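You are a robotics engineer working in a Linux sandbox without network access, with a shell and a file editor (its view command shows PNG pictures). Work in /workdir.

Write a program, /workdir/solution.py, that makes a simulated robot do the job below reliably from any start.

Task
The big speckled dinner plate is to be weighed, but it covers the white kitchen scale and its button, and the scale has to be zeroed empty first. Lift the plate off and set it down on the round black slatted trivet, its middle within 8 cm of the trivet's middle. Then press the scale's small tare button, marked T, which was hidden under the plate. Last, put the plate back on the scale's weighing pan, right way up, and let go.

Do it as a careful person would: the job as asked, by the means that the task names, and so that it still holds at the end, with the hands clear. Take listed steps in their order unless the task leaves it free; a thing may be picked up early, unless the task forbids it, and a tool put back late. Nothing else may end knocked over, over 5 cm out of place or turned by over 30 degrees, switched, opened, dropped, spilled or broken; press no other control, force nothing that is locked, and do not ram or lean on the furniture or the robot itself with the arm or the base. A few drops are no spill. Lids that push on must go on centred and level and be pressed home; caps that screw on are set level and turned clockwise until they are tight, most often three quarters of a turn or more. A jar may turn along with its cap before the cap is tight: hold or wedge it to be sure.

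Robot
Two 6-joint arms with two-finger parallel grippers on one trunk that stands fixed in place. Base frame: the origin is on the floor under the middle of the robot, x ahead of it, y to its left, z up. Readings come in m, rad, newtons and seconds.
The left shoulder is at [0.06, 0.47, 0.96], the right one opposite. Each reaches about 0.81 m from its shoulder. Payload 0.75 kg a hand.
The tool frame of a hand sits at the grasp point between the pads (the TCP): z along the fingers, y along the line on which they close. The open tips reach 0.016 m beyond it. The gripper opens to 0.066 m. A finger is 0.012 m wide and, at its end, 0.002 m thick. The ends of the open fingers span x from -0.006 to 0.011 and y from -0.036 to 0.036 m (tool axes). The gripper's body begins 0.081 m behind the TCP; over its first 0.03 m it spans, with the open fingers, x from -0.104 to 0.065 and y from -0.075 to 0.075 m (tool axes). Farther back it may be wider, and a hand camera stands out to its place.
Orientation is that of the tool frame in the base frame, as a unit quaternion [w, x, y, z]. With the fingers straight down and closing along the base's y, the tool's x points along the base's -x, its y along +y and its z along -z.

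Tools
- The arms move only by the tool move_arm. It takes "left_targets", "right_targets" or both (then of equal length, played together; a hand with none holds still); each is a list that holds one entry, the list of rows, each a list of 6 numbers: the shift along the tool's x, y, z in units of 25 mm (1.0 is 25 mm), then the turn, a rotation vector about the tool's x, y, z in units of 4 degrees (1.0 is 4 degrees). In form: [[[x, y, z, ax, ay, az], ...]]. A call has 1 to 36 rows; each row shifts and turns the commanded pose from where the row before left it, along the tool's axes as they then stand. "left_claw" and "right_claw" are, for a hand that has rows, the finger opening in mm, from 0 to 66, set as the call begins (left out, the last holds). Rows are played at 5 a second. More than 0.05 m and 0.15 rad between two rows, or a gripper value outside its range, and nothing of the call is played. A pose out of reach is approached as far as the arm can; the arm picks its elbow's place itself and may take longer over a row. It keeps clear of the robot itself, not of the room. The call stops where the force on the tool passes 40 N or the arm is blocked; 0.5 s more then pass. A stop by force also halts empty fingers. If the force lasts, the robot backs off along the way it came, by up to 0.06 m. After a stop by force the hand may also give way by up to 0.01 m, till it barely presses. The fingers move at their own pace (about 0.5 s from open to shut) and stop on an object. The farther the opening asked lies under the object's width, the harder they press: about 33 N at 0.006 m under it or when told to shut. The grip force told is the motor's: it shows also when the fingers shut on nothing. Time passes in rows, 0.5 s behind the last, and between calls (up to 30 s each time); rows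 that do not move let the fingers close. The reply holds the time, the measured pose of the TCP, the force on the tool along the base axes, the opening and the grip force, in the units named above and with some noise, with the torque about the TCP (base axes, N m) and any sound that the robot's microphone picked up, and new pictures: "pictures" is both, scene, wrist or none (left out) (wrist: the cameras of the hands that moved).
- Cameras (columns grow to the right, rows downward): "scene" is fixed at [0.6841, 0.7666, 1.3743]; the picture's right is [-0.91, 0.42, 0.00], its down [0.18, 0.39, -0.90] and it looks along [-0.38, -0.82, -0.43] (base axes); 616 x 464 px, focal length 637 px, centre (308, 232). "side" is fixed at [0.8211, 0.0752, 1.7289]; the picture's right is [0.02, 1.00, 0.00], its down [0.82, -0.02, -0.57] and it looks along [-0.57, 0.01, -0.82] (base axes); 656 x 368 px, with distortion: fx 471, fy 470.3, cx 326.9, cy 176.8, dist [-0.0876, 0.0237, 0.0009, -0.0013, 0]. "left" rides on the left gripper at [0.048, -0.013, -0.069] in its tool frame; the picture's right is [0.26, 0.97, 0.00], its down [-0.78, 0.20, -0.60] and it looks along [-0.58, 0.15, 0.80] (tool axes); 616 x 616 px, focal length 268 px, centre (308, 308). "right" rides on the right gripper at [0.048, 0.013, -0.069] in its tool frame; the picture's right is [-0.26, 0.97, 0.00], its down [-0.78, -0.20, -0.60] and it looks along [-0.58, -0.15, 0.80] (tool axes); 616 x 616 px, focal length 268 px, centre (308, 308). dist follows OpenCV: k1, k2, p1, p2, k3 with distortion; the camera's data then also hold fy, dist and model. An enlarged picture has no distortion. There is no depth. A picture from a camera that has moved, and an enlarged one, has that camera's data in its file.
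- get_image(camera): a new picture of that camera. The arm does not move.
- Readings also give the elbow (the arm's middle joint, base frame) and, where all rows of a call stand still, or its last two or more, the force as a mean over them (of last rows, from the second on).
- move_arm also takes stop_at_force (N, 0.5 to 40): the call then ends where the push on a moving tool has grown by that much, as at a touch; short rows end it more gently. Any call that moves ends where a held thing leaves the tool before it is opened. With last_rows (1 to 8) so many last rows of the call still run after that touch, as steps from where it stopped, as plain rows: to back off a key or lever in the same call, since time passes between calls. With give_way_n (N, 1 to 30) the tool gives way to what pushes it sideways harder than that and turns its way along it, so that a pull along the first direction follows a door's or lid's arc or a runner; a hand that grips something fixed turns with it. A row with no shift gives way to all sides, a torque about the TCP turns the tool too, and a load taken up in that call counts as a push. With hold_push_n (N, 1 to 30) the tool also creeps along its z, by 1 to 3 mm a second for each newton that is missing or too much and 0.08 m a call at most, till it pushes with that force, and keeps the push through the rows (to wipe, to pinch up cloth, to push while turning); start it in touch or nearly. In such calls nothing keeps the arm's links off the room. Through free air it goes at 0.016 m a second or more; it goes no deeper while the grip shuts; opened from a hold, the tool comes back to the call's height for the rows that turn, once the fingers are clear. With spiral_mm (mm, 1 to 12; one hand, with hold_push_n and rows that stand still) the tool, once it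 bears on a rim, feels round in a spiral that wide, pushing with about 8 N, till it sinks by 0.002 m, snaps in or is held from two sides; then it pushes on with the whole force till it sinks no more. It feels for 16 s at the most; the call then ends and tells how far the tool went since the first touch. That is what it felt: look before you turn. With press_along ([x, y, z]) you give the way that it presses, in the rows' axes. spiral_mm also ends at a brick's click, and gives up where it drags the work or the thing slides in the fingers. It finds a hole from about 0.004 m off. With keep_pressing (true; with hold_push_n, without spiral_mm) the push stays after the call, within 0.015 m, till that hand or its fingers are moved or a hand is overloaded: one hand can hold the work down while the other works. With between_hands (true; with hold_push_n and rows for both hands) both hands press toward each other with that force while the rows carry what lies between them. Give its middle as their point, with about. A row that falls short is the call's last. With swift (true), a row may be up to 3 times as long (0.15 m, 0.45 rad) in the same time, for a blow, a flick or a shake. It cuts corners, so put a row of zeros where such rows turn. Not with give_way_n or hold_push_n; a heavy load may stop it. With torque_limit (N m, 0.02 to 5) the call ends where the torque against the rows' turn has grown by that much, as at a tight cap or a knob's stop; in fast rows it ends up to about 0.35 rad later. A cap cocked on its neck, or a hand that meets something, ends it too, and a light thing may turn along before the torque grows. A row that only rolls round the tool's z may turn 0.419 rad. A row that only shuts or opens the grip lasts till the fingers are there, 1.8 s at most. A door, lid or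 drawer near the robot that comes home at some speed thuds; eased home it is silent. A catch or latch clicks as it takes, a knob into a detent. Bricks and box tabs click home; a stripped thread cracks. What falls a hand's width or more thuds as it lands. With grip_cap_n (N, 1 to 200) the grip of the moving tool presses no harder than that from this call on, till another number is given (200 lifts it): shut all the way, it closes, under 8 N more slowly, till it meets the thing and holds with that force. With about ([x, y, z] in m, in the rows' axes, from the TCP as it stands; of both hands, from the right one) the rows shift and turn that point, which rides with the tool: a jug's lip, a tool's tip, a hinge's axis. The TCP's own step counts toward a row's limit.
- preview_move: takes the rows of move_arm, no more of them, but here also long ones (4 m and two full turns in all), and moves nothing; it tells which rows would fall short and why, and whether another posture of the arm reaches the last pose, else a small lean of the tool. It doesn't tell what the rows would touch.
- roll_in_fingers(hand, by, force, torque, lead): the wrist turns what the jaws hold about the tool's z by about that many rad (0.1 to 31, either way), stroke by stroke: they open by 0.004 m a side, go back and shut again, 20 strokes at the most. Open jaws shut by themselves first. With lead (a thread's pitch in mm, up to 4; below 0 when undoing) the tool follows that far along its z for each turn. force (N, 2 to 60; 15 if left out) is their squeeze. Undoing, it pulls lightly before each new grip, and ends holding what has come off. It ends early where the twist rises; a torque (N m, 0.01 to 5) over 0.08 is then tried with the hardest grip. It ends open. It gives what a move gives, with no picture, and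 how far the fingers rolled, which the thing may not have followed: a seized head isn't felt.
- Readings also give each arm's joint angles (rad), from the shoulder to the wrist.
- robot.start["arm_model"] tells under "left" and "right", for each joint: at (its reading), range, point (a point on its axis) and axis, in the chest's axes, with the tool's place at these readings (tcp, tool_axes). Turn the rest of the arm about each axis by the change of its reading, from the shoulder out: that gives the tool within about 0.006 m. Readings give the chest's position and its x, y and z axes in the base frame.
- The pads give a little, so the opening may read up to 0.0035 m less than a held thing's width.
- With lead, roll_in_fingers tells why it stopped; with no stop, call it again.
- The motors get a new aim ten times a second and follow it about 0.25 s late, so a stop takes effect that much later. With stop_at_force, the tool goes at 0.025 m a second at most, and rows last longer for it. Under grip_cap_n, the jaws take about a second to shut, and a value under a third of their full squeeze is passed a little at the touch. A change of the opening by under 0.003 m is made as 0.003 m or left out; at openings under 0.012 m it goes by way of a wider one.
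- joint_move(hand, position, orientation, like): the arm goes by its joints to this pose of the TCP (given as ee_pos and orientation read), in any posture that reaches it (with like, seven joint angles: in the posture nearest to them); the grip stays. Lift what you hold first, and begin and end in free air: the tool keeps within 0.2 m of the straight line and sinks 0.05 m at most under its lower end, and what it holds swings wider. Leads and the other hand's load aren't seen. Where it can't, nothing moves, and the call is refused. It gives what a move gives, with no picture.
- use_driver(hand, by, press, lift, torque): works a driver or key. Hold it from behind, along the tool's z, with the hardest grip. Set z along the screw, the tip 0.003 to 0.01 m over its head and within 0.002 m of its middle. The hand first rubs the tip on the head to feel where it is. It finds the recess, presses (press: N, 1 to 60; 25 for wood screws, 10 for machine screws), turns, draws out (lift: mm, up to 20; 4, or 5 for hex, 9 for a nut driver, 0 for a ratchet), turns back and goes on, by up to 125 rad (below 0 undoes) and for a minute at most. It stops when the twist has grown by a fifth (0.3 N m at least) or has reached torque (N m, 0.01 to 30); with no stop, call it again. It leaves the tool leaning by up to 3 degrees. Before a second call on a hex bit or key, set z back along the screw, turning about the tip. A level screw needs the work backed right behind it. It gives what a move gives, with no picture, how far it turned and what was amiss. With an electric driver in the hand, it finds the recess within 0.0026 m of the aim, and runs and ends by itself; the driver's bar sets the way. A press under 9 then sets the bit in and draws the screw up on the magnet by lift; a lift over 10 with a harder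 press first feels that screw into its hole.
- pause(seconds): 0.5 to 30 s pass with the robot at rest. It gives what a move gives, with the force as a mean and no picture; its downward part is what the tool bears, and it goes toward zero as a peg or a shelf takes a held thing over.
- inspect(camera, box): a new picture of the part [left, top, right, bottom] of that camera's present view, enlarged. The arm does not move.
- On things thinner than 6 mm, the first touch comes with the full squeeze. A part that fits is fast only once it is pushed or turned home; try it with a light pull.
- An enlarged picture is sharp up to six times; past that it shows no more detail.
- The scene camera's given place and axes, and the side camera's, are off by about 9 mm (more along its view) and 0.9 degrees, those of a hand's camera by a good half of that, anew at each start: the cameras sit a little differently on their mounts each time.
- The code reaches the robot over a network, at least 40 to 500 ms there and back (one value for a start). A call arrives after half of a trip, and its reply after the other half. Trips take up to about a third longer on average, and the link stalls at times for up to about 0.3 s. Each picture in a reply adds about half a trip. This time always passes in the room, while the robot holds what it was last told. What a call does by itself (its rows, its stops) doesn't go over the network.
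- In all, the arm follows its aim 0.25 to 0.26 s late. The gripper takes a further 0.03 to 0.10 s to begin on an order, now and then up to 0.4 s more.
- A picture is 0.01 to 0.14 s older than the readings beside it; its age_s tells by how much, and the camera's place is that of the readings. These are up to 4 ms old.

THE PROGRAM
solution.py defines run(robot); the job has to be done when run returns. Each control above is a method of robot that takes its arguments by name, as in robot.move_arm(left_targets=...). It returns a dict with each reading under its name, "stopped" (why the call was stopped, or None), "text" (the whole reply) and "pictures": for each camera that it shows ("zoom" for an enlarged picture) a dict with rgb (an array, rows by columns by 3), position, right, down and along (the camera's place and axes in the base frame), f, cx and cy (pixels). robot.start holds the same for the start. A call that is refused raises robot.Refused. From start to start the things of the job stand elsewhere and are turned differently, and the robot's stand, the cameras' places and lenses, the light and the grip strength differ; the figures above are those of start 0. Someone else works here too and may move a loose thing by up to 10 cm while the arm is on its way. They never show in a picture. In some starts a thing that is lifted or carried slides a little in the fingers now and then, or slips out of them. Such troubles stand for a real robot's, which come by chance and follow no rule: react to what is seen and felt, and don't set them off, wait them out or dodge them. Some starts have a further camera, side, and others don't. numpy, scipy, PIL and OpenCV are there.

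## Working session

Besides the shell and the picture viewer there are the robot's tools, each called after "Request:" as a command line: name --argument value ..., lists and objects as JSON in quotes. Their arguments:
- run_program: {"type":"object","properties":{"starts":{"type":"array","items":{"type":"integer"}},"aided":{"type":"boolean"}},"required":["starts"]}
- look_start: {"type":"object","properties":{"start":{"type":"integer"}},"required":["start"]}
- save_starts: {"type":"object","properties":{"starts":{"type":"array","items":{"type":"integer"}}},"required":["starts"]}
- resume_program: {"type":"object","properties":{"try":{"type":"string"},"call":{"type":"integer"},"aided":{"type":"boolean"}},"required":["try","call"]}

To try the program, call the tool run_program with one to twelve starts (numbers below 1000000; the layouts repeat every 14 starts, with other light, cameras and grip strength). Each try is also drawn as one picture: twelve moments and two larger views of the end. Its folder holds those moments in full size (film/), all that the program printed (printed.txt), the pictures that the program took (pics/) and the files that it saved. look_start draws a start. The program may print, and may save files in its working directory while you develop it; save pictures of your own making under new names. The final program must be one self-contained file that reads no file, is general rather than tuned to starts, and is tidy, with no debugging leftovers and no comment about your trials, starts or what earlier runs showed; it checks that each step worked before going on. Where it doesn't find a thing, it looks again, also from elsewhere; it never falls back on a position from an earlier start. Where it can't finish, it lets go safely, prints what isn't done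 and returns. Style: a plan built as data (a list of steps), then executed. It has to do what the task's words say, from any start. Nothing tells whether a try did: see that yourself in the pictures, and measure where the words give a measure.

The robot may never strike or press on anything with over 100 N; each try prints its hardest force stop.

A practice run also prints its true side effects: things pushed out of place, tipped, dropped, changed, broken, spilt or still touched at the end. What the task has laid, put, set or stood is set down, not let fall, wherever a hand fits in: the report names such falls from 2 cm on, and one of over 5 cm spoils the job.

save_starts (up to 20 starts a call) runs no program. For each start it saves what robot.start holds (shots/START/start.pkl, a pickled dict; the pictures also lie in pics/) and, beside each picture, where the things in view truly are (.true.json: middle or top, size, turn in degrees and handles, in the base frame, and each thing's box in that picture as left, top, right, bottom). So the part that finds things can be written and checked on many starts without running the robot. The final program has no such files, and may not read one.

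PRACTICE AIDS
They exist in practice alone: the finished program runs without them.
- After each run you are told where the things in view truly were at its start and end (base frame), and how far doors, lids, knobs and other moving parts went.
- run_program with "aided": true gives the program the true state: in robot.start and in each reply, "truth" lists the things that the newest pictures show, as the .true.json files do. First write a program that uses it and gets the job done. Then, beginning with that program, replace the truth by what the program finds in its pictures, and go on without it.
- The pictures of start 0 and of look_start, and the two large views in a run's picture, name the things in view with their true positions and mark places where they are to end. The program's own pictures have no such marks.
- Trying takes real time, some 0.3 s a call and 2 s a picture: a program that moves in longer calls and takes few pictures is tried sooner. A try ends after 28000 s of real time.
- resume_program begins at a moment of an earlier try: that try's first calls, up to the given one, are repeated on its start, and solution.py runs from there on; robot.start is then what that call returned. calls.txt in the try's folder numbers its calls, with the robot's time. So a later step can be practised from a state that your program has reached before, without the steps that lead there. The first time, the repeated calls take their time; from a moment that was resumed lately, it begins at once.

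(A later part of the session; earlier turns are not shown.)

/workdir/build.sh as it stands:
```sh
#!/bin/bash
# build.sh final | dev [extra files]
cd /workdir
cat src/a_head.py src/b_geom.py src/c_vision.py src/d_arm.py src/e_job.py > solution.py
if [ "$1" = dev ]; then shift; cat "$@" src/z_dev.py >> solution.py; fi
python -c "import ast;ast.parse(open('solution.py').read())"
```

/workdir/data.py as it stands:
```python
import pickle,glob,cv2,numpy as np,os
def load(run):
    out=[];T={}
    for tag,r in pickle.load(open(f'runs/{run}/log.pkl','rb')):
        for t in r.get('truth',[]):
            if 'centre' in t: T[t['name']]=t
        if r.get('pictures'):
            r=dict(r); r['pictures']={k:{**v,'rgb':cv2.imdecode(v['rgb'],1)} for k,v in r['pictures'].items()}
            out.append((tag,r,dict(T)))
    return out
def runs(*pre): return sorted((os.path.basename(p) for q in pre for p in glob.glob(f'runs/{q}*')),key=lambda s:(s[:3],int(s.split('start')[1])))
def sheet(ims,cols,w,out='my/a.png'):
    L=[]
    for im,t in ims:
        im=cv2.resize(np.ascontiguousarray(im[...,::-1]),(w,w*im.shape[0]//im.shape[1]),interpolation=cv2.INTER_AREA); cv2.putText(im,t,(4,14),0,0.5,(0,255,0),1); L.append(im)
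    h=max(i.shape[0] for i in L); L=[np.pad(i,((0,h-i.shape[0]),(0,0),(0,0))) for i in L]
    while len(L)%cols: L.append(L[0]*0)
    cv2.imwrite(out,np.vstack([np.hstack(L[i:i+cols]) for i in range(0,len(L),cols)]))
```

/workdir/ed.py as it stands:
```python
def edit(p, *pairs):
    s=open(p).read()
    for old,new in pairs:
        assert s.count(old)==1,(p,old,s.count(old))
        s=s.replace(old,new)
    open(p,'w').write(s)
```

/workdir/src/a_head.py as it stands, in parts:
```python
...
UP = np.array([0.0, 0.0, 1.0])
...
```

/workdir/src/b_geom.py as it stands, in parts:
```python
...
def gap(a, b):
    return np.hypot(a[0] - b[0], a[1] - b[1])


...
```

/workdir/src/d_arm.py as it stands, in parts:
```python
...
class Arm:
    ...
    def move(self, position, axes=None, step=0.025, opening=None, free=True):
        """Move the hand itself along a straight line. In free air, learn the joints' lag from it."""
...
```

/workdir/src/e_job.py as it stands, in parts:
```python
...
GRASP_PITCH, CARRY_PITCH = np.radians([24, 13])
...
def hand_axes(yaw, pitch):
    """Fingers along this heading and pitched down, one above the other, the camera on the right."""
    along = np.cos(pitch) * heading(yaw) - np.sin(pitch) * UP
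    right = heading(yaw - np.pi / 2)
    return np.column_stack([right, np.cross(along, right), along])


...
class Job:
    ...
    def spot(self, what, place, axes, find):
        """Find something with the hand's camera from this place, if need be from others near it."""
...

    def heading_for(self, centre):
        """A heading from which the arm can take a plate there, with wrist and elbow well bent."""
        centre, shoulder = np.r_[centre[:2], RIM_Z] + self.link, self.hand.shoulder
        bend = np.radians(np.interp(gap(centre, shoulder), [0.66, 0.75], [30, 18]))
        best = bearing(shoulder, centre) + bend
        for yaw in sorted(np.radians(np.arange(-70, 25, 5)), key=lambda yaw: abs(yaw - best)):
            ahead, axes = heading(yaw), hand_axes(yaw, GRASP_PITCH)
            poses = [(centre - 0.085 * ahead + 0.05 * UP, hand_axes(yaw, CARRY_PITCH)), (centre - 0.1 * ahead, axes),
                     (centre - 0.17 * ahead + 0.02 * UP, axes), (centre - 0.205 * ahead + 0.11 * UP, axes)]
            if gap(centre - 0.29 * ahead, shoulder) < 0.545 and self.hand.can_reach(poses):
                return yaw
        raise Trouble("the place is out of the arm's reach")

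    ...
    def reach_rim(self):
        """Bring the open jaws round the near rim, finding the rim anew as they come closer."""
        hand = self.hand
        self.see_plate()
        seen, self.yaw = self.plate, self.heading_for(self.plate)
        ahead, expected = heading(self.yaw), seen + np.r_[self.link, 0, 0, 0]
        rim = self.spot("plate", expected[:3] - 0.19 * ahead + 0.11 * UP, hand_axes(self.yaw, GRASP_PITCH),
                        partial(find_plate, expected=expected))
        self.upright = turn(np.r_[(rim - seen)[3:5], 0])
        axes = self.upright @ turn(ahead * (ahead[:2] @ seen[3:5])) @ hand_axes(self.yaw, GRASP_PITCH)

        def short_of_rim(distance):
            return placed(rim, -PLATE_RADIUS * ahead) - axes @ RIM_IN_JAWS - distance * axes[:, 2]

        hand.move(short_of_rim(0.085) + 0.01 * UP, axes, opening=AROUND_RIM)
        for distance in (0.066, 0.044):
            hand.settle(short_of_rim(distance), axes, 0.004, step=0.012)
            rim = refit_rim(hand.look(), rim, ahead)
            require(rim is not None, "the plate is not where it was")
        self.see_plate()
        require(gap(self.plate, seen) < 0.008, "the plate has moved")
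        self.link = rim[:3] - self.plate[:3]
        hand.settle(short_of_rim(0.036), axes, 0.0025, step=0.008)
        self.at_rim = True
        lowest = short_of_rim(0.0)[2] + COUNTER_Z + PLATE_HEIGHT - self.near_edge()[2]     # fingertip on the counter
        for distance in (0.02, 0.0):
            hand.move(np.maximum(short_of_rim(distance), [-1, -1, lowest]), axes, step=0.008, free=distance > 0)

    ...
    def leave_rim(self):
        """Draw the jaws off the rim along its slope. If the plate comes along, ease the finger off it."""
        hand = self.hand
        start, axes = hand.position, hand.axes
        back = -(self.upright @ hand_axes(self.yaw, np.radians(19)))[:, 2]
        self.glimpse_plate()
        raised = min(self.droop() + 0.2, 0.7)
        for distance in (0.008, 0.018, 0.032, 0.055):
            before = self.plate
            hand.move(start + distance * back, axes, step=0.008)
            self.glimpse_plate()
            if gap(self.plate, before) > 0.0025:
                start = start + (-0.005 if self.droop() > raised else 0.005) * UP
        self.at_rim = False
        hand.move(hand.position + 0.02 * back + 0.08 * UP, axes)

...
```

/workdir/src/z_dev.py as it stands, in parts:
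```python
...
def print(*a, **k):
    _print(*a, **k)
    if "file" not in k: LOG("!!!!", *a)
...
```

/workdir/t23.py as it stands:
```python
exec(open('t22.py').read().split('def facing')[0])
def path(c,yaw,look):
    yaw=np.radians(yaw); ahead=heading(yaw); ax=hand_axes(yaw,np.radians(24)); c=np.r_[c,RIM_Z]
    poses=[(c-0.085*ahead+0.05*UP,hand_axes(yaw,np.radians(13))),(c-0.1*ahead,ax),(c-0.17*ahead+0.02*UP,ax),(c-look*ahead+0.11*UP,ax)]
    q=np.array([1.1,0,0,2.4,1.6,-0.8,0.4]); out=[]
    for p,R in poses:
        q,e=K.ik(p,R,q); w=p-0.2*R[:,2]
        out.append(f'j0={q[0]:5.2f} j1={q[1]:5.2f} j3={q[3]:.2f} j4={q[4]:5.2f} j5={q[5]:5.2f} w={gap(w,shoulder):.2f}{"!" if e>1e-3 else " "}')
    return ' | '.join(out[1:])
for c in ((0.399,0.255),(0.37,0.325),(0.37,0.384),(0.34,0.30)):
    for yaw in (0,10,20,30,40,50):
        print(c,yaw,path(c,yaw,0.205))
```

```bash
cd /workdir && python t23.py; sed -n 1,40p t22.py
```

```text
(0.399, 0.255) 0 j0= 1.31 j1=-0.08 j3=2.55 j4= 1.65 j5=-1.09 w=0.22  | j0= 1.63 j1=-0.17 j3=2.55 j4= 1.91 j5=-1.31 w=0.22  | j0= 1.79 j1=-0.37 j3=2.36 j4= 2.04 j5=-1.59 w=0.22 
(0.399, 0.255) 10 j0= 1.34 j1= 0.05 j3=2.38 j4= 1.82 j5=-1.22 w=0.27  | j0= 1.60 j1= 0.01 j3=2.34 j4= 2.01 j5=-1.42 w=0.28  | j0= 1.72 j1=-0.15 j3=2.16 j4= 2.09 j5=-1.66 w=0.29 
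(0.399, 0.255) 20 j0= 1.34 j1= 0.18 j3=2.20 j4= 1.95 j5=-1.35 w=0.32  | j0= 1.55 j1= 0.17 j3=2.12 j4= 2.09 j5=-1.52 w=0.34  | j0= 1.64 j1= 0.04 j3=1.93 j4= 2.13 j5=-1.75 w=0.35 
(0.399, 0.255) 30 j0= 1.31 j1= 0.30 j3=2.00 j4= 2.05 j5=-1.48 w=0.37  | j0= 1.48 j1= 0.32 j3=1.88 j4= 2.16 j5=-1.64 w=0.39  | j0= 1.56 j1= 0.21 j3=1.71 j4= 2.16 j5=-1.83 w=0.41!
(0.399, 0.255) 40 j0= 1.27 j1= 0.42 j3=1.80 j4= 2.14 j5=-1.61 w=0.42  | j0= 1.42 j1= 0.47 j3=1.64 j4= 2.22 j5=-1.77 w=0.45  | j0= 1.48 j1= 0.32 j3=1.54 j4= 2.18 j5=-1.83 w=0.47!
(0.399, 0.255) 50 j0= 1.22 j1= 0.54 j3=1.59 j4= 2.21 j5=-1.74 w=0.46  | j0= 1.34 j1= 0.57 j3=1.44 j4= 2.25 j5=-1.83 w=0.50! | j0= 1.40 j1= 0.42 j3=1.39 j4= 2.19 j5=-1.83 w=0.52!
(0.37, 0.325) 0 j0= 1.38 j1=-0.33 j3=2.79 j4= 1.70 j5=-1.13 w=0.15  | j0= 1.85 j1=-0.40 j3=2.75 j4= 2.06 j5=-1.47 w=0.15  | j0= 2.06 j1=-0.59 j3=2.51 j4= 2.15 j5=-1.83 w=0.16 
(0.37, 0.325) 10 j0= 1.41 j1=-0.16 j3=2.64 j4= 1.85 j5=-1.25 w=0.20  | j0= 1.75 j1=-0.19 j3=2.57 j4= 2.11 j5=-1.49 w=0.21  | j0= 1.90 j1=-0.36 j3=2.35 j4= 2.17 j5=-1.81 w=0.22 
(0.37, 0.325) 20 j0= 1.39 j1=-0.02 j3=2.47 j4= 1.96 j5=-1.35 w=0.25  | j0= 1.65 j1=-0.02 j3=2.37 j4= 2.16 j5=-1.55 w=0.27  | j0= 1.76 j1=-0.16 j3=2.17 j4= 2.20 j5=-1.83 w=0.28 
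(0.37, 0.325) 30 j0= 1.35 j1= 0.11 j3=2.30 j4= 2.07 j5=-1.45 w=0.29  | j0= 1.56 j1= 0.13 j3=2.17 j4= 2.21 j5=-1.63 w=0.32  | j0= 1.64 j1=-0.01 j3=2.00 j4= 2.22 j5=-1.83 w=0.34!
(0.37, 0.325) 40 j0= 1.29 j1= 0.23 j3=2.12 j4= 2.15 j5=-1.55 w=0.34  | j0= 1.46 j1= 0.27 j3=1.96 j4= 2.27 j5=-1.72 w=0.37  | j0= 1.53 j1= 0.12 j3=1.84 j4= 2.24 j5=-1.83 w=0.39!
(0.37, 0.325) 50 j0= 1.23 j1= 0.34 j3=1.94 j4= 2.23 j5=-1.66 w=0.38  | j0= 1.37 j1= 0.40 j3=1.75 j4= 2.31 j5=-1.83 w=0.42  | j0= 1.43 j1= 0.22 j3=1.69 j4= 2.26 j5=-1.83 w=0.45!
(0.37, 0.384) 0 j0= 1.26 j1=-0.61 j3=2.96 j4= 1.68 j5=-1.06 w=0.09  | j0= 2.03 j1=-0.68 j3=2.90 j4= 2.18 j5=-1.65 w=0.10  | j0= 2.01 j1=-0.81 j3=2.62 j4= 2.15 j5=-1.83 w=0.12!
(0.37, 0.384) 10 j0= 1.34 j1=-0.36 j3=2.82 j4= 1.80 j5=-1.21 w=0.14  | j0= 1.82 j1=-0.40 j3=2.75 j4= 2.15 j5=-1.55 w=0.15  | j0= 1.93 j1=-0.57 j3=2.51 j4= 2.19 j5=-1.83 w=0.17!
(0.37, 0.384) 20 j0= 1.33 j1=-0.18 j3=2.66 j4= 1.92 j5=-1.31 w=0.19  | j0= 1.67 j1=-0.20 j3=2.57 j4= 2.18 j5=-1.55 w=0.21  | j0= 1.79 j1=-0.36 j3=2.36 j4= 2.21 j5=-1.83 w=0.23!
(0.37, 0.384) 30 j0= 1.29 j1=-0.04 j3=2.50 j4= 2.02 j5=-1.39 w=0.24  | j0= 1.55 j1=-0.03 j3=2.39 j4= 2.21 j5=-1.59 w=0.26  | j0= 1.65 j1=-0.18 j3=2.19 j4= 2.23 j5=-1.83 w=0.28!
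(0.37, 0.384) 40 j0= 1.23 j1= 0.08 j3=2.33 j4= 2.11 j5=-1.48 w=0.28  | j0= 1.44 j1= 0.11 j3=2.20 j4= 2.26 j5=-1.66 w=0.32  | j0= 1.52 j1=-0.04 j3=2.03 j4= 2.25 j5=-1.83 w=0.34!
(0.37, 0.384) 50 j0= 1.17 j1= 0.20 j3=2.16 j4= 2.19 j5=-1.57 w=0.33  | j0= 1.34 j1= 0.25 j3=2.00 j4= 2.30 j5=-1.75 w=0.37  | j0= 1.40 j1= 0.08 j3=1.88 j4= 2.27 j5=-1.83 w=0.39!
(0.34, 0.3) 0 j0= 1.58 j1=-0.24 j3=2.72 j4= 1.85 j5=-1.25 w=0.17  | j0= 1.97 j1=-0.27 j3=2.65 j4= 2.14 j5=-1.53 w=0.18  | j0= 2.11 j1=-0.45 j3=2.42 j4= 2.19 j5=-1.83 w=0.20!
(0.34, 0.3) 10 j0= 1.56 j1=-0.09 j3=2.56 j4= 1.96 j5=-1.34 w=0.22  | j0= 1.85 j1=-0.09 j3=2.46 j4= 2.18 j5=-1.56 w=0.24  | j0= 1.97 j1=-0.25 j3=2.26 j4= 2.21 j5=-1.83 w=0.26!
(0.34, 0.3) 20 j0= 1.52 j1= 0.04 j3=2.39 j4= 2.06 j5=-1.43 w=0.27  | j0= 1.74 j1= 0.06 j3=2.27 j4= 2.23 j5=-1.62 w=0.30  | j0= 1.83 j1=-0.09 j3=2.09 j4= 2.23 j5=-1.83 w=0.31!
(0.34, 0.3) 30 j0= 1.46 j1= 0.16 j3=2.22 j4= 2.15 j5=-1.53 w=0.31  | j0= 1.64 j1= 0.20 j3=2.07 j4= 2.27 j5=-1.70 w=0.35  | j0= 1.71 j1= 0.05 j3=1.93 j4= 2.25 j5=-1.83 w=0.37!
(0.34, 0.3) 40 j0= 1.39 j1= 0.27 j3=2.05 j4= 2.22 j5=-1.63 w=0.36  | j0= 1.55 j1= 0.33 j3=1.87 j4= 2.32 j5=-1.80 w=0.40  | j0= 1.60 j1= 0.16 j3=1.78 j4= 2.27 j5=-1.83 w=0.42!
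(0.34, 0.3) 50 j0= 1.32 j1= 0.37 j3=1.88 j4= 2.29 j5=-1.73 w=0.40  | j0= 1.45 j1= 0.42 j3=1.71 j4= 2.35 j5=-1.83 w=0.44! | j0= 1.50 j1= 0.25 j3=1.65 j4= 2.29 j5=-1.83 w=0.47!
import pickle,numpy as np
from kin import Kin
exec(open('src/a_head.py').read()+open('src/b_geom.py').read())
np.set_printoptions(precision=2,suppress=True,linewidth=220)
K=Kin(pickle.load(open('shots/0/start.pkl','rb'))['arm_model']['left'])
shoulder=np.array([0.06,0.47,0.96])
def hand_axes(yaw, pitch):
    along = np.cos(pitch) * heading(yaw) - np.sin(pitch) * UP
    right = heading(yaw - np.pi / 2)
    return np.column_stack([right, np.cross(along, right), along])
def facing(target,in_view,yaw,pitch):
    yaw,pitch=np.radians([yaw,pitch])
    in_line=np.arctan2(target[1]-shoulder[1],target[0]-shoulder[0])+np.radians(22)
    for share in np.linspace(0,1,11):
        y,p=yaw+share*(in_line-yaw),pitch+share*(np.radians(45)-pitch)
        axes=hand_axes(y,p); place=target-axes@in_view
        d=np.linalg.norm(place-0.2*axes[:,2]-shoulder)
        if d<0.56: break
    q,e=K.ik(place,axes,[1.1,0,0,1.5,2.5,-1,-0.5])
    return f'{np.degrees(y):4.0f}/{np.degrees(p):2.0f} d={d:.3f} j4={q[4]:.2f} j5={q[5]:.2f} {"" if e<1e-3 else "FAIL"}'
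for flip,ys in ((1,(0.355,0.305,0.255,0.155,0.055,0.005,-0.045)),(-1,(0.045,-0.005,-0.055,-0.105,-0.155))):
  for y in ys:
    for x in (0.421,0.471,0.521,0.571):
        s=np.array([x,y,SUPPORT_Z]); plate=s+[-0.022,0,0.02]; b=s+BUTTON_ON_SCALE*[1,flip,1]
        print(flip,f'{x:.3f} {y:6.3f} gap {gap(plate,shoulder):.2f} |',facing(plate,np.array([-0.051,0.031,0.160]),-15,52),'|',facing(s,np.array([-0.049,0.008,0.172]),-10,60),'|',facing(b+0.05*UP,np.array([0,0,0.016]),-10,60))
```

```bash
cd /workdir && cp -r src src_bak3 && python - <<'E'
from ed import edit
edit('src/e_job.py',
('''    def heading_for(self, centre):
''','''    def headroom(self, centre):
        """How high the hand hovers before a plate: less near the shoulder, where the wrist bends to its limit."""
        return np.interp(gap(centre, self.hand.shoulder), [0.33, 0.42], [0.05, 0.11])

    def heading_for(self, centre):
'''),
('np.arange(-70, 25, 5)','np.arange(-70, 45, 5)'),
('''                     (centre - 0.17 * ahead + 0.02 * UP, axes), (centre - 0.205 * ahead + 0.11 * UP, axes)]''',
'''                     (centre - 0.17 * ahead + 0.02 * UP, axes),
                     (centre - 0.205 * ahead + self.headroom(centre) * UP, axes)]'''),
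('''        rim = self.spot("plate", expected[:3] - 0.19 * ahead + 0.11 * UP, hand_axes(self.yaw, GRASP_PITCH),
                        partial(find_plate, expected=expected))''',
'''        rim = self.spot("plate", expected[:3] - 0.19 * ahead + self.headroom(expected) * UP,
                        hand_axes(self.yaw, GRASP_PITCH), partial(find_plate, expected=expected))'''),
('''        hand.move(hand.position + 0.02 * back + 0.08 * UP, axes)''',
'''        hand.move(hand.position + 0.02 * back + (self.headroom(self.plate) - 0.03) * UP, axes)'''),
)
E
./build.sh dev src/x_drag.py; python - <<'E'
import json,glob,numpy as np
for s in range(14):
    f=glob.glob(f'/workdir/shots/{s}/pics/*scene.true.json') or glob.glob(f'/workdir/shots/{s}/**/*scene*.true.json',recursive=True)
    T={}
    for g in glob.glob(f'/workdir/shots/{s}/**/*.true.json',recursive=True):
        d=json.load(open(g))
        for t in (d if isinstance(d,list) else d.get('things',[])):
            if t['name'] in('trivet','dinner plate','kitchen scale'): T[t['name']]=t.get('centre') or t.get('top')
    print(s,T,{k:round(float(np.hypot(v[0]-0.06,v[1]-0.47)),2) for k,v in T.items() if v})
E
```

```text
0 {'dinner plate': [0.449, 0.255, 0.939], 'trivet': [0.446, -0.076, 0.919], 'kitchen scale': [0.471, 0.255, 0.919]} {'dinner plate': 0.44, 'trivet': 0.67, 'kitchen scale': 0.46}
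1 {'dinner plate': [0.449, 0.205, 0.939], 'trivet': [0.394, -0.056, 0.919], 'kitchen scale': [0.471, 0.205, 0.919]} {'dinner plate': 0.47, 'trivet': 0.62, 'kitchen scale': 0.49}
2 {'dinner plate': [0.449, 0.255, 0.939], 'trivet': [0.409, -0.025, 0.928], 'kitchen scale': [0.471, 0.255, 0.919]} {'dinner plate': 0.44, 'trivet': 0.61, 'kitchen scale': 0.46}
3 {'dinner plate': [0.499, 0.155, 0.939], 'trivet': [0.481, -0.085, 0.919], 'kitchen scale': [0.521, 0.155, 0.919]} {'dinner plate': 0.54, 'trivet': 0.7, 'kitchen scale': 0.56}
4 {'dinner plate': [0.399, 0.255, 0.939], 'trivet': [0.356, 0.033, 0.919], 'kitchen scale': [0.421, 0.255, 0.919]} {'dinner plate': 0.4, 'trivet': 0.53, 'kitchen scale': 0.42}
5 {'dinner plate': [0.399, 0.205, 0.939], 'trivet': [0.39, 0.004, 0.919], 'kitchen scale': [0.421, 0.205, 0.919]} {'dinner plate': 0.43, 'trivet': 0.57, 'kitchen scale': 0.45}
6 {'dinner plate': [0.399, 0.055, 0.939], 'trivet': [0.395, -0.168, 0.919], 'kitchen scale': [0.421, 0.055, 0.919]} {'dinner plate': 0.54, 'trivet': 0.72, 'kitchen scale': 0.55}
7 {'dinner plate': [0.449, 0.205, 0.939], 'trivet': [0.438, -0.067, 0.919], 'kitchen scale': [0.471, 0.205, 0.919]} {'dinner plate': 0.47, 'trivet': 0.66, 'kitchen scale': 0.49}
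8 {'dinner plate': [0.449, 0.205, 0.939], 'trivet': [0.456, -0.066, 0.919], 'kitchen scale': [0.471, 0.205, 0.919]} {'dinner plate': 0.47, 'trivet': 0.67, 'kitchen scale': 0.49}
9 {'dinner plate': [0.399, 0.205, 0.939], 'trivet': [0.377, -0.042, 0.919], 'kitchen scale': [0.421, 0.205, 0.919]} {'dinner plate': 0.43, 'trivet': 0.6, 'kitchen scale': 0.45}
10 {'dinner plate': [0.399, 0.205, 0.939], 'trivet': [0.343, -0.052, 0.919], 'kitchen scale': [0.421, 0.205, 0.919]} {'dinner plate': 0.43, 'trivet': 0.59, 'kitchen scale': 0.45}
11 {'dinner plate': [0.449, 0.205, 0.939], 'trivet': [0.424, -0.015, 0.919], 'kitchen scale': [0.471, 0.205, 0.919]} {'dinner plate': 0.47, 'trivet': 0.61, 'kitchen scale': 0.49}
12 {'dinner plate': [0.499, 0.205, 0.939], 'trivet': [0.48, -0.214, 0.919], 'kitchen scale': [0.521, 0.205, 0.919]} {'dinner plate': 0.51, 'trivet': 0.8, 'kitchen scale': 0.53}
13 {'dinner plate': [0.449, 0.205, 0.939], 'trivet': [0.429, -0.111, 0.919], 'kitchen scale': [0.471, 0.205, 0.919]} {'dinner plate': 0.47, 'trivet': 0.69, 'kitchen scale': 0.49}
```

```bash
cd /workdir && sed -i 's/\[0.33, 0.42\], \[0.05, 0.11\]/[0.32, 0.39], [0.05, 0.11]/' src/e_job.py && ./build.sh dev src/x_drag.py
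```

```text
(no output)
```

Request:
run_program --starts '[6,20,34,48]' --aided true

```text
start 6: the program ran to its end; ended at 165 s after 156 calls; force stops 0; side effects: trivet was pushed out of place; picture: runs/032_start6/film.png
truly, at the start (base frame, m): dinner plate middle [0.399, 0.055, 0.939], turned -90.0 degrees; trivet top [0.395, -0.168, 0.928], turned 14.0 degrees; kitchen scale pan top [0.439, 0.055, 0.928], turned -90.0 degrees; trivet middle [0.395, -0.168, 0.919], turned 14.0 degrees; kitchen scale middle [0.421, 0.055, 0.919], turned -90.0 degrees; sauce bowl middle [0.615, -0.115, 0.944], turned -90.0 degrees; serving plate middle [0.63, 0.125, 0.92], turned -90.0 degrees
truly, at the end (base frame, m): dinner plate middle [0.434, 0.059, 0.939], turned -91.0 degrees; trivet top [0.388, -0.323, 0.928], turned 8.0 degrees; kitchen scale tare button middle [0.335, 0.0, 0.929], slid to -0.0 (shut 0.0, open 0.002); kitchen scale pan top [0.439, 0.055, 0.928], turned -90.0 degrees; kitchen scale middle [0.421, 0.055, 0.919], turned -90.0 degrees; trivet middle [0.388, -0.323, 0.919], turned 8.0 degrees; sauce bowl middle [0.615, -0.115, 0.944], turned -90.0 degrees; serving plate middle [0.63, 0.125, 0.92], turned -90.0 degrees
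truly, parts that move: top drawer unit drawer slides from 0 (shut) to 475 (open) mm: 0 at the start, 0 to 0 on the way, 0 at the end; second drawer unit drawer slides from 0 (shut) to 475 (open) mm: 0 at the start, 0 to 0 on the way, 0 at the end; kitchen scale tare button slides from 0 (shut) to 2 (open) mm: -0 at the start, -0 to 1.5 on the way, -0 at the end; right pan cupboard door turns from 0 (shut) to 108 (open) degrees: 0 at the start, 0 to 0 on the way, 0 at the end
trivet dragged to [ 0.388 -0.323  0.919] goal -0.32
Done: the plate is back on the zeroed scale.

start 20: the program ran to its end; ended at 174 s after 171 calls; force stops 0; side effects: trivet was pushed out of place; picture: runs/032_start20/film.png
truly, at the start (base frame, m): dinner plate middle [0.399, 0.055, 0.939], turned -90.0 degrees; trivet top [0.395, -0.168, 0.928], turned 14.0 degrees; kitchen scale pan top [0.439, 0.055, 0.928], turned -90.0 degrees; trivet middle [0.395, -0.168, 0.919], turned 14.0 degrees; kitchen scale middle [0.421, 0.055, 0.919], turned -90.0 degrees; sauce bowl middle [0.615, -0.115, 0.944], turned -90.0 degrees; serving plate middle [0.63, 0.125, 0.92], turned -90.0 degrees
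truly, at the end (base frame, m): dinner plate middle [0.432, 0.052, 0.939], turned -86.0 degrees; trivet top [0.384, -0.384, 0.928], turned 8.0 degrees; kitchen scale tare button middle [0.335, 0.0, 0.929], slid to -0.0 (shut 0.0, open 0.002); kitchen scale pan top [0.439, 0.055, 0.928], turned -90.0 degrees; kitchen scale middle [0.421, 0.055, 0.919], turned -90.0 degrees; sauce bowl middle [0.615, -0.115, 0.944], turned -90.0 degrees; serving plate middle [0.63, 0.125, 0.92], turned -90.0 degrees; trivet middle [0.384, -0.384, 0.919], turned 8.0 degrees
truly, parts that move: top drawer unit drawer slides from 0 (shut) to 475 (open) mm: 0 at the start, 0 to 0 on the way, 0 at the end; second drawer unit drawer slides from 0 (shut) to 475 (open) mm: 0 at the start, 0 to 0 on the way, 0 at the end; kitchen scale tare button slides from 0 (shut) to 2 (open) mm: -0 at the start, -0 to 2 on the way, -0 at the end; right pan cupboard door turns from 0 (shut) to 108 (open) degrees: 0 at the start, 0 to 0 on the way, 0 at the end
trivet dragged to [ 0.384 -0.384  0.919] goal -0.38
While trying to put the plate back on the pan: the plate has moved
While trying to put the plate back on the pan: the plate is not at its place
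Done: the plate is back on the zeroed scale.

start 34: the program ran to its end; ended at 206 s after 167 calls; force stops 0; side effects: trivet was pushed out of place; picture: runs/032_start34/film.png
truly, at the start (base frame, m): dinner plate middle [0.399, 0.055, 0.939], turned -90.0 degrees; trivet top [0.395, -0.168, 0.928], turned 14.0 degrees; kitchen scale pan top [0.439, 0.055, 0.928], turned -90.0 degrees; trivet middle [0.395, -0.168, 0.919], turned 14.0 degrees; kitchen scale middle [0.421, 0.055, 0.919], turned -90.0 degrees; sauce bowl middle [0.615, -0.115, 0.944], turned -90.0 degrees; serving plate middle [0.63, 0.125, 0.92], turned -90.0 degrees
truly, at the end (base frame, m): dinner plate middle [0.434, 0.054, 0.939], turned -92.0 degrees; trivet top [0.388, -0.294, 0.928], turned 5.0 degrees; kitchen scale tare button middle [0.335, 0.0, 0.929], slid to -0.0 (shut 0.0, open 0.002); kitchen scale pan top [0.439, 0.055, 0.928], turned -90.0 degrees; kitchen scale middle [0.421, 0.055, 0.919], turned -90.0 degrees; trivet middle [0.388, -0.294, 0.919], turned 5.0 degrees; sauce bowl middle [0.615, -0.115, 0.944], turned -90.0 degrees; serving plate middle [0.63, 0.125, 0.92], turned -90.0 degrees
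truly, parts that move: top drawer unit drawer slides from 0 (shut) to 475 (open) mm: 0 at the start, 0 to 0 on the way, 0 at the end; second drawer unit drawer slides from 0 (shut) to 475 (open) mm: 0 at the start, 0 to 0 on the way, 0 at the end; kitchen scale tare button slides from 0 (shut) to 2 (open) mm: -0 at the start, -0 to 2 on the way, -0 at the end; right pan cupboard door turns from 0 (shut) to 108 (open) degrees: 0 at the start, 0 to 0 on the way, 0 at the end
trivet dragged to [ 0.388 -0.294  0.919] goal -0.29
Done: the plate is back on the zeroed scale.

start 48: the program ran to its end; ended at 178 s after 163 calls; force stops 0; side effects: trivet was pushed out of place; picture: runs/032_start48/film.png
truly, at the start (base frame, m): dinner plate middle [0.399, 0.055, 0.939], turned -90.0 degrees; trivet top [0.395, -0.168, 0.928], turned 14.0 degrees; kitchen scale pan top [0.439, 0.055, 0.928], turned -90.0 degrees; trivet middle [0.395, -0.168, 0.919], turned 14.0 degrees; kitchen scale middle [0.421, 0.055, 0.919], turned -90.0 degrees; sauce bowl middle [0.615, -0.115, 0.944], turned -90.0 degrees; serving plate middle [0.63, 0.125, 0.92], turned -90.0 degrees; tablespoon middle [0.575, -0.485, 0.919], turned 82.0 degrees; fried fish piece middle [0.691, -0.305, 0.928], turned -179.0 degrees; top drawer unit drawer middle [0.512, -0.415, 0.779], slid to 0.0 (shut 0.0, open 0.475)
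truly, at the end (base frame, m): dinner plate middle [0.437, 0.054, 0.939], turned -91.0 degrees; trivet top [0.385, -0.354, 0.928], turned 7.0 degrees; kitchen scale tare button middle [0.335, 0.0, 0.929], slid to -0.0 (shut 0.0, open 0.002); kitchen scale pan top [0.439, 0.055, 0.928], turned -90.0 degrees; kitchen scale middle [0.421, 0.055, 0.919], turned -90.0 degrees; sauce bowl middle [0.615, -0.115, 0.944], turned -90.0 degrees; trivet middle [0.385, -0.354, 0.919], turned 7.0 degrees; serving plate middle [0.63, 0.125, 0.92], turned -90.0 degrees
truly, parts that move: top drawer unit drawer slides from 0 (shut) to 475 (open) mm: 0 at the start, 0 to 0 on the way, 0 at the end; second drawer unit drawer slides from 0 (shut) to 475 (open) mm: 0 at the start, 0 to 0 on the way, 0 at the end; kitchen scale tare button slides from 0 (shut) to 2 (open) mm: -0 at the start, -0 to 2 on the way, -0 at the end; right pan cupboard door turns from 0 (shut) to 108 (open) degrees: 0 at the start, 0 to 0 on the way, 0 at the end
trivet dragged to [ 0.385 -0.354  0.919] goal -0.35
Done: the plate is back on the zeroed scale.
```

```bash
cd /workdir && python rep.py 032; grep -n '!!!!' runs/032_start20/dev.txt; grep -B40 'plate has moved' runs/032_start20/dev.txt | sed -E 's/ +/ /g; s/ F=\[[^]]*\]//; s/ lag=.*//' | cut -c1-200
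```

```text
032_start6 n=156 gf=22 tilt=13 z=0.972 6:t=12.9:trivet[-6, -154, 0]-6 !trivet dragged to [ 0.388 -0.323  0.919] goal -0.32
032_start20 n=171 gf=30 tilt=7 z=0.977 5:t=9.7:trivet[0, 0, 3]+0 6:t=11.5:trivet[0, 0, -3]+0 11:t=19.9:trivet[-10, -213, 0]-6 12:t=21.5:trivet[-1, -3, 0]+0 !trivet dragged to [ 0.384 -0.384  0.919] goal -0.38 !While trying to put the plate back on the pan: the plate has moved !While trying to put the plate back on the pan: the plate is not at its place
032_start34 n=167 gf=24 tilt=13 z=0.97 5:t=10.8:trivet[0, 1, 7]+0 6:t=13.6:trivet[0, -23, -7]-6 11:t=23.1:trivet[-7, -103, 0]-4 !trivet dragged to [ 0.388 -0.294  0.919] goal -0.29
032_start48 n=163 gf=26 tilt=13 z=0.97 5:t=9.9:trivet[0, 1, 3]+0 6:t=11.8:trivet[0, -1, -3]+0 11:t=20.2:trivet[-10, -183, 0]-7 12:t=21.8:trivet[0, -3, 0]+0 !trivet dragged to [ 0.385 -0.354  0.919] goal -0.35
14:!!!! trivet dragged to [ 0.384 -0.384  0.919] goal -0.38
189:!!!! While trying to put the plate back on the pan: the plate has moved
195:!!!! While trying to put the plate back on the pan: the plate is not at its place
302:!!!! Done: the plate is back on the zeroed scale.
 err=[ 0.4 -0.5 -0.7] rot=[ 0.2 -0.1 0.2]
90 reach_button>spot PIC right
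 find_scale -> None
91 t=101.2 reach_button>spot r [0.3145, 0.0133, 1.1107] w=0.066 gf=0.1 
 err=[-0.3 0.4 5.6] rot=[-0.8 -0.3 0.2]
92 reach_button>spot PIC right
 find_scale -> [ 0.4237 -0.042 0.9303] [ 3.7 -2.4 -1.9]
93 t=103.3 reach_button r [0.3324, -0.0183, 1.0001] w=0.0 gf=22.7 
 err=[0.8 1.3 2.7] rot=[-0.4 -0.2 -0.3]
94 reach_button PIC right
95 t=104.6 reach_button r [0.3252, -0.0102, 0.9781] w=0.0 gf=22.1 
 err=[ 1.1 -0.3 0.7] rot=[0. 0.1 0.2]
96 reach_button PIC right
97 t=106.1 reach_button r [0.3243, -0.0084, 0.9615] w=0.0 gf=22.5 
 err=[ 0.5 -0.1 0.1] rot=[0.1 0.1 0.3]
98 t=108.8 press_button r [0.3245, -0.0091, 0.9455] w=0.0 gf=22.5 stopped in row 11 (right hand): the force on the tool changed by as much as was asked; the commanded pose now lies on the row's line, 
99 t=110.6 press_button r [0.3236, -0.0079, 0.9444] w=0.0 gf=22.7 
100 t=112.1 press_button r [0.3244, -0.0061, 1.0412] w=0.0 gf=22.5 
101 t=112.9 press_button r [0.3244, -0.0056, 1.0397] w=0.0 gf=22.6 
102 see_scale PIC left
 find_scale -> [ 0.4158 -0.0666 0.9234] [-0. 0. 0.1]
103 reach_rim>see_plate PIC left
 find_discs -> [0.371 0.3954 0.9322] [ 1.3 0.5 -0. ]
104 reach_rim>heading_for PREVIEW every row is in reach
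105 t=117.4 reach_rim>spot r [0.192, -0.3434, 0.9872] w=0.0657 gf=0.1 
 err=[-1.1 -0. -1.4] rot=[ 0.5 -0. -0.1]
106 reach_rim>spot PIC right
 find_discs -> [0.3654 0.381 0.9621] [ 3.5 -1.6 0. ]
107 t=118.9 reach_rim r [0.1993, -0.3199, 0.9961] w=0.0241 gf=0.1 
 err=[-0.4 0.8 -1.6] rot=[ 0.2 0.3 -0.2]
108 t=120.1 reach_rim r [0.2159, -0.3246, 0.9804] w=0.0241 gf=0.0 
 err=[-0.3 -0.9 -0.4] rot=[-0.3 0.1 -0.1]
109 reach_rim PIC right
 refit_rim -> [0.3655 0.3806 0.963 ] [ 3.5 -1.5 0. ]
110 t=121.9 reach_rim r [0.236, -0.3323, 0.9736] w=0.0241 gf=0.1 
 err=[ 0.7 -0.3 -0.3] rot=[ 0. -0.1 -0.2]
111 reach_rim PIC right
 refit_rim -> [0.3644 0.3803 0.9625] [ 3.7 -1.3 -0. ]
112 reach_rim>see_plate PIC left
 find_discs -> [0.3615 0.3667 0.9479] [ 0.5 -0.7 -0. ]
!!!! While trying to put the plate back on the pan: the plate has moved
```

```bash
cd /workdir && ./build.sh dev && python -m pyflakes solution.py 2>&1 | head
```

```text
python3.13: No module named pyflakes
```

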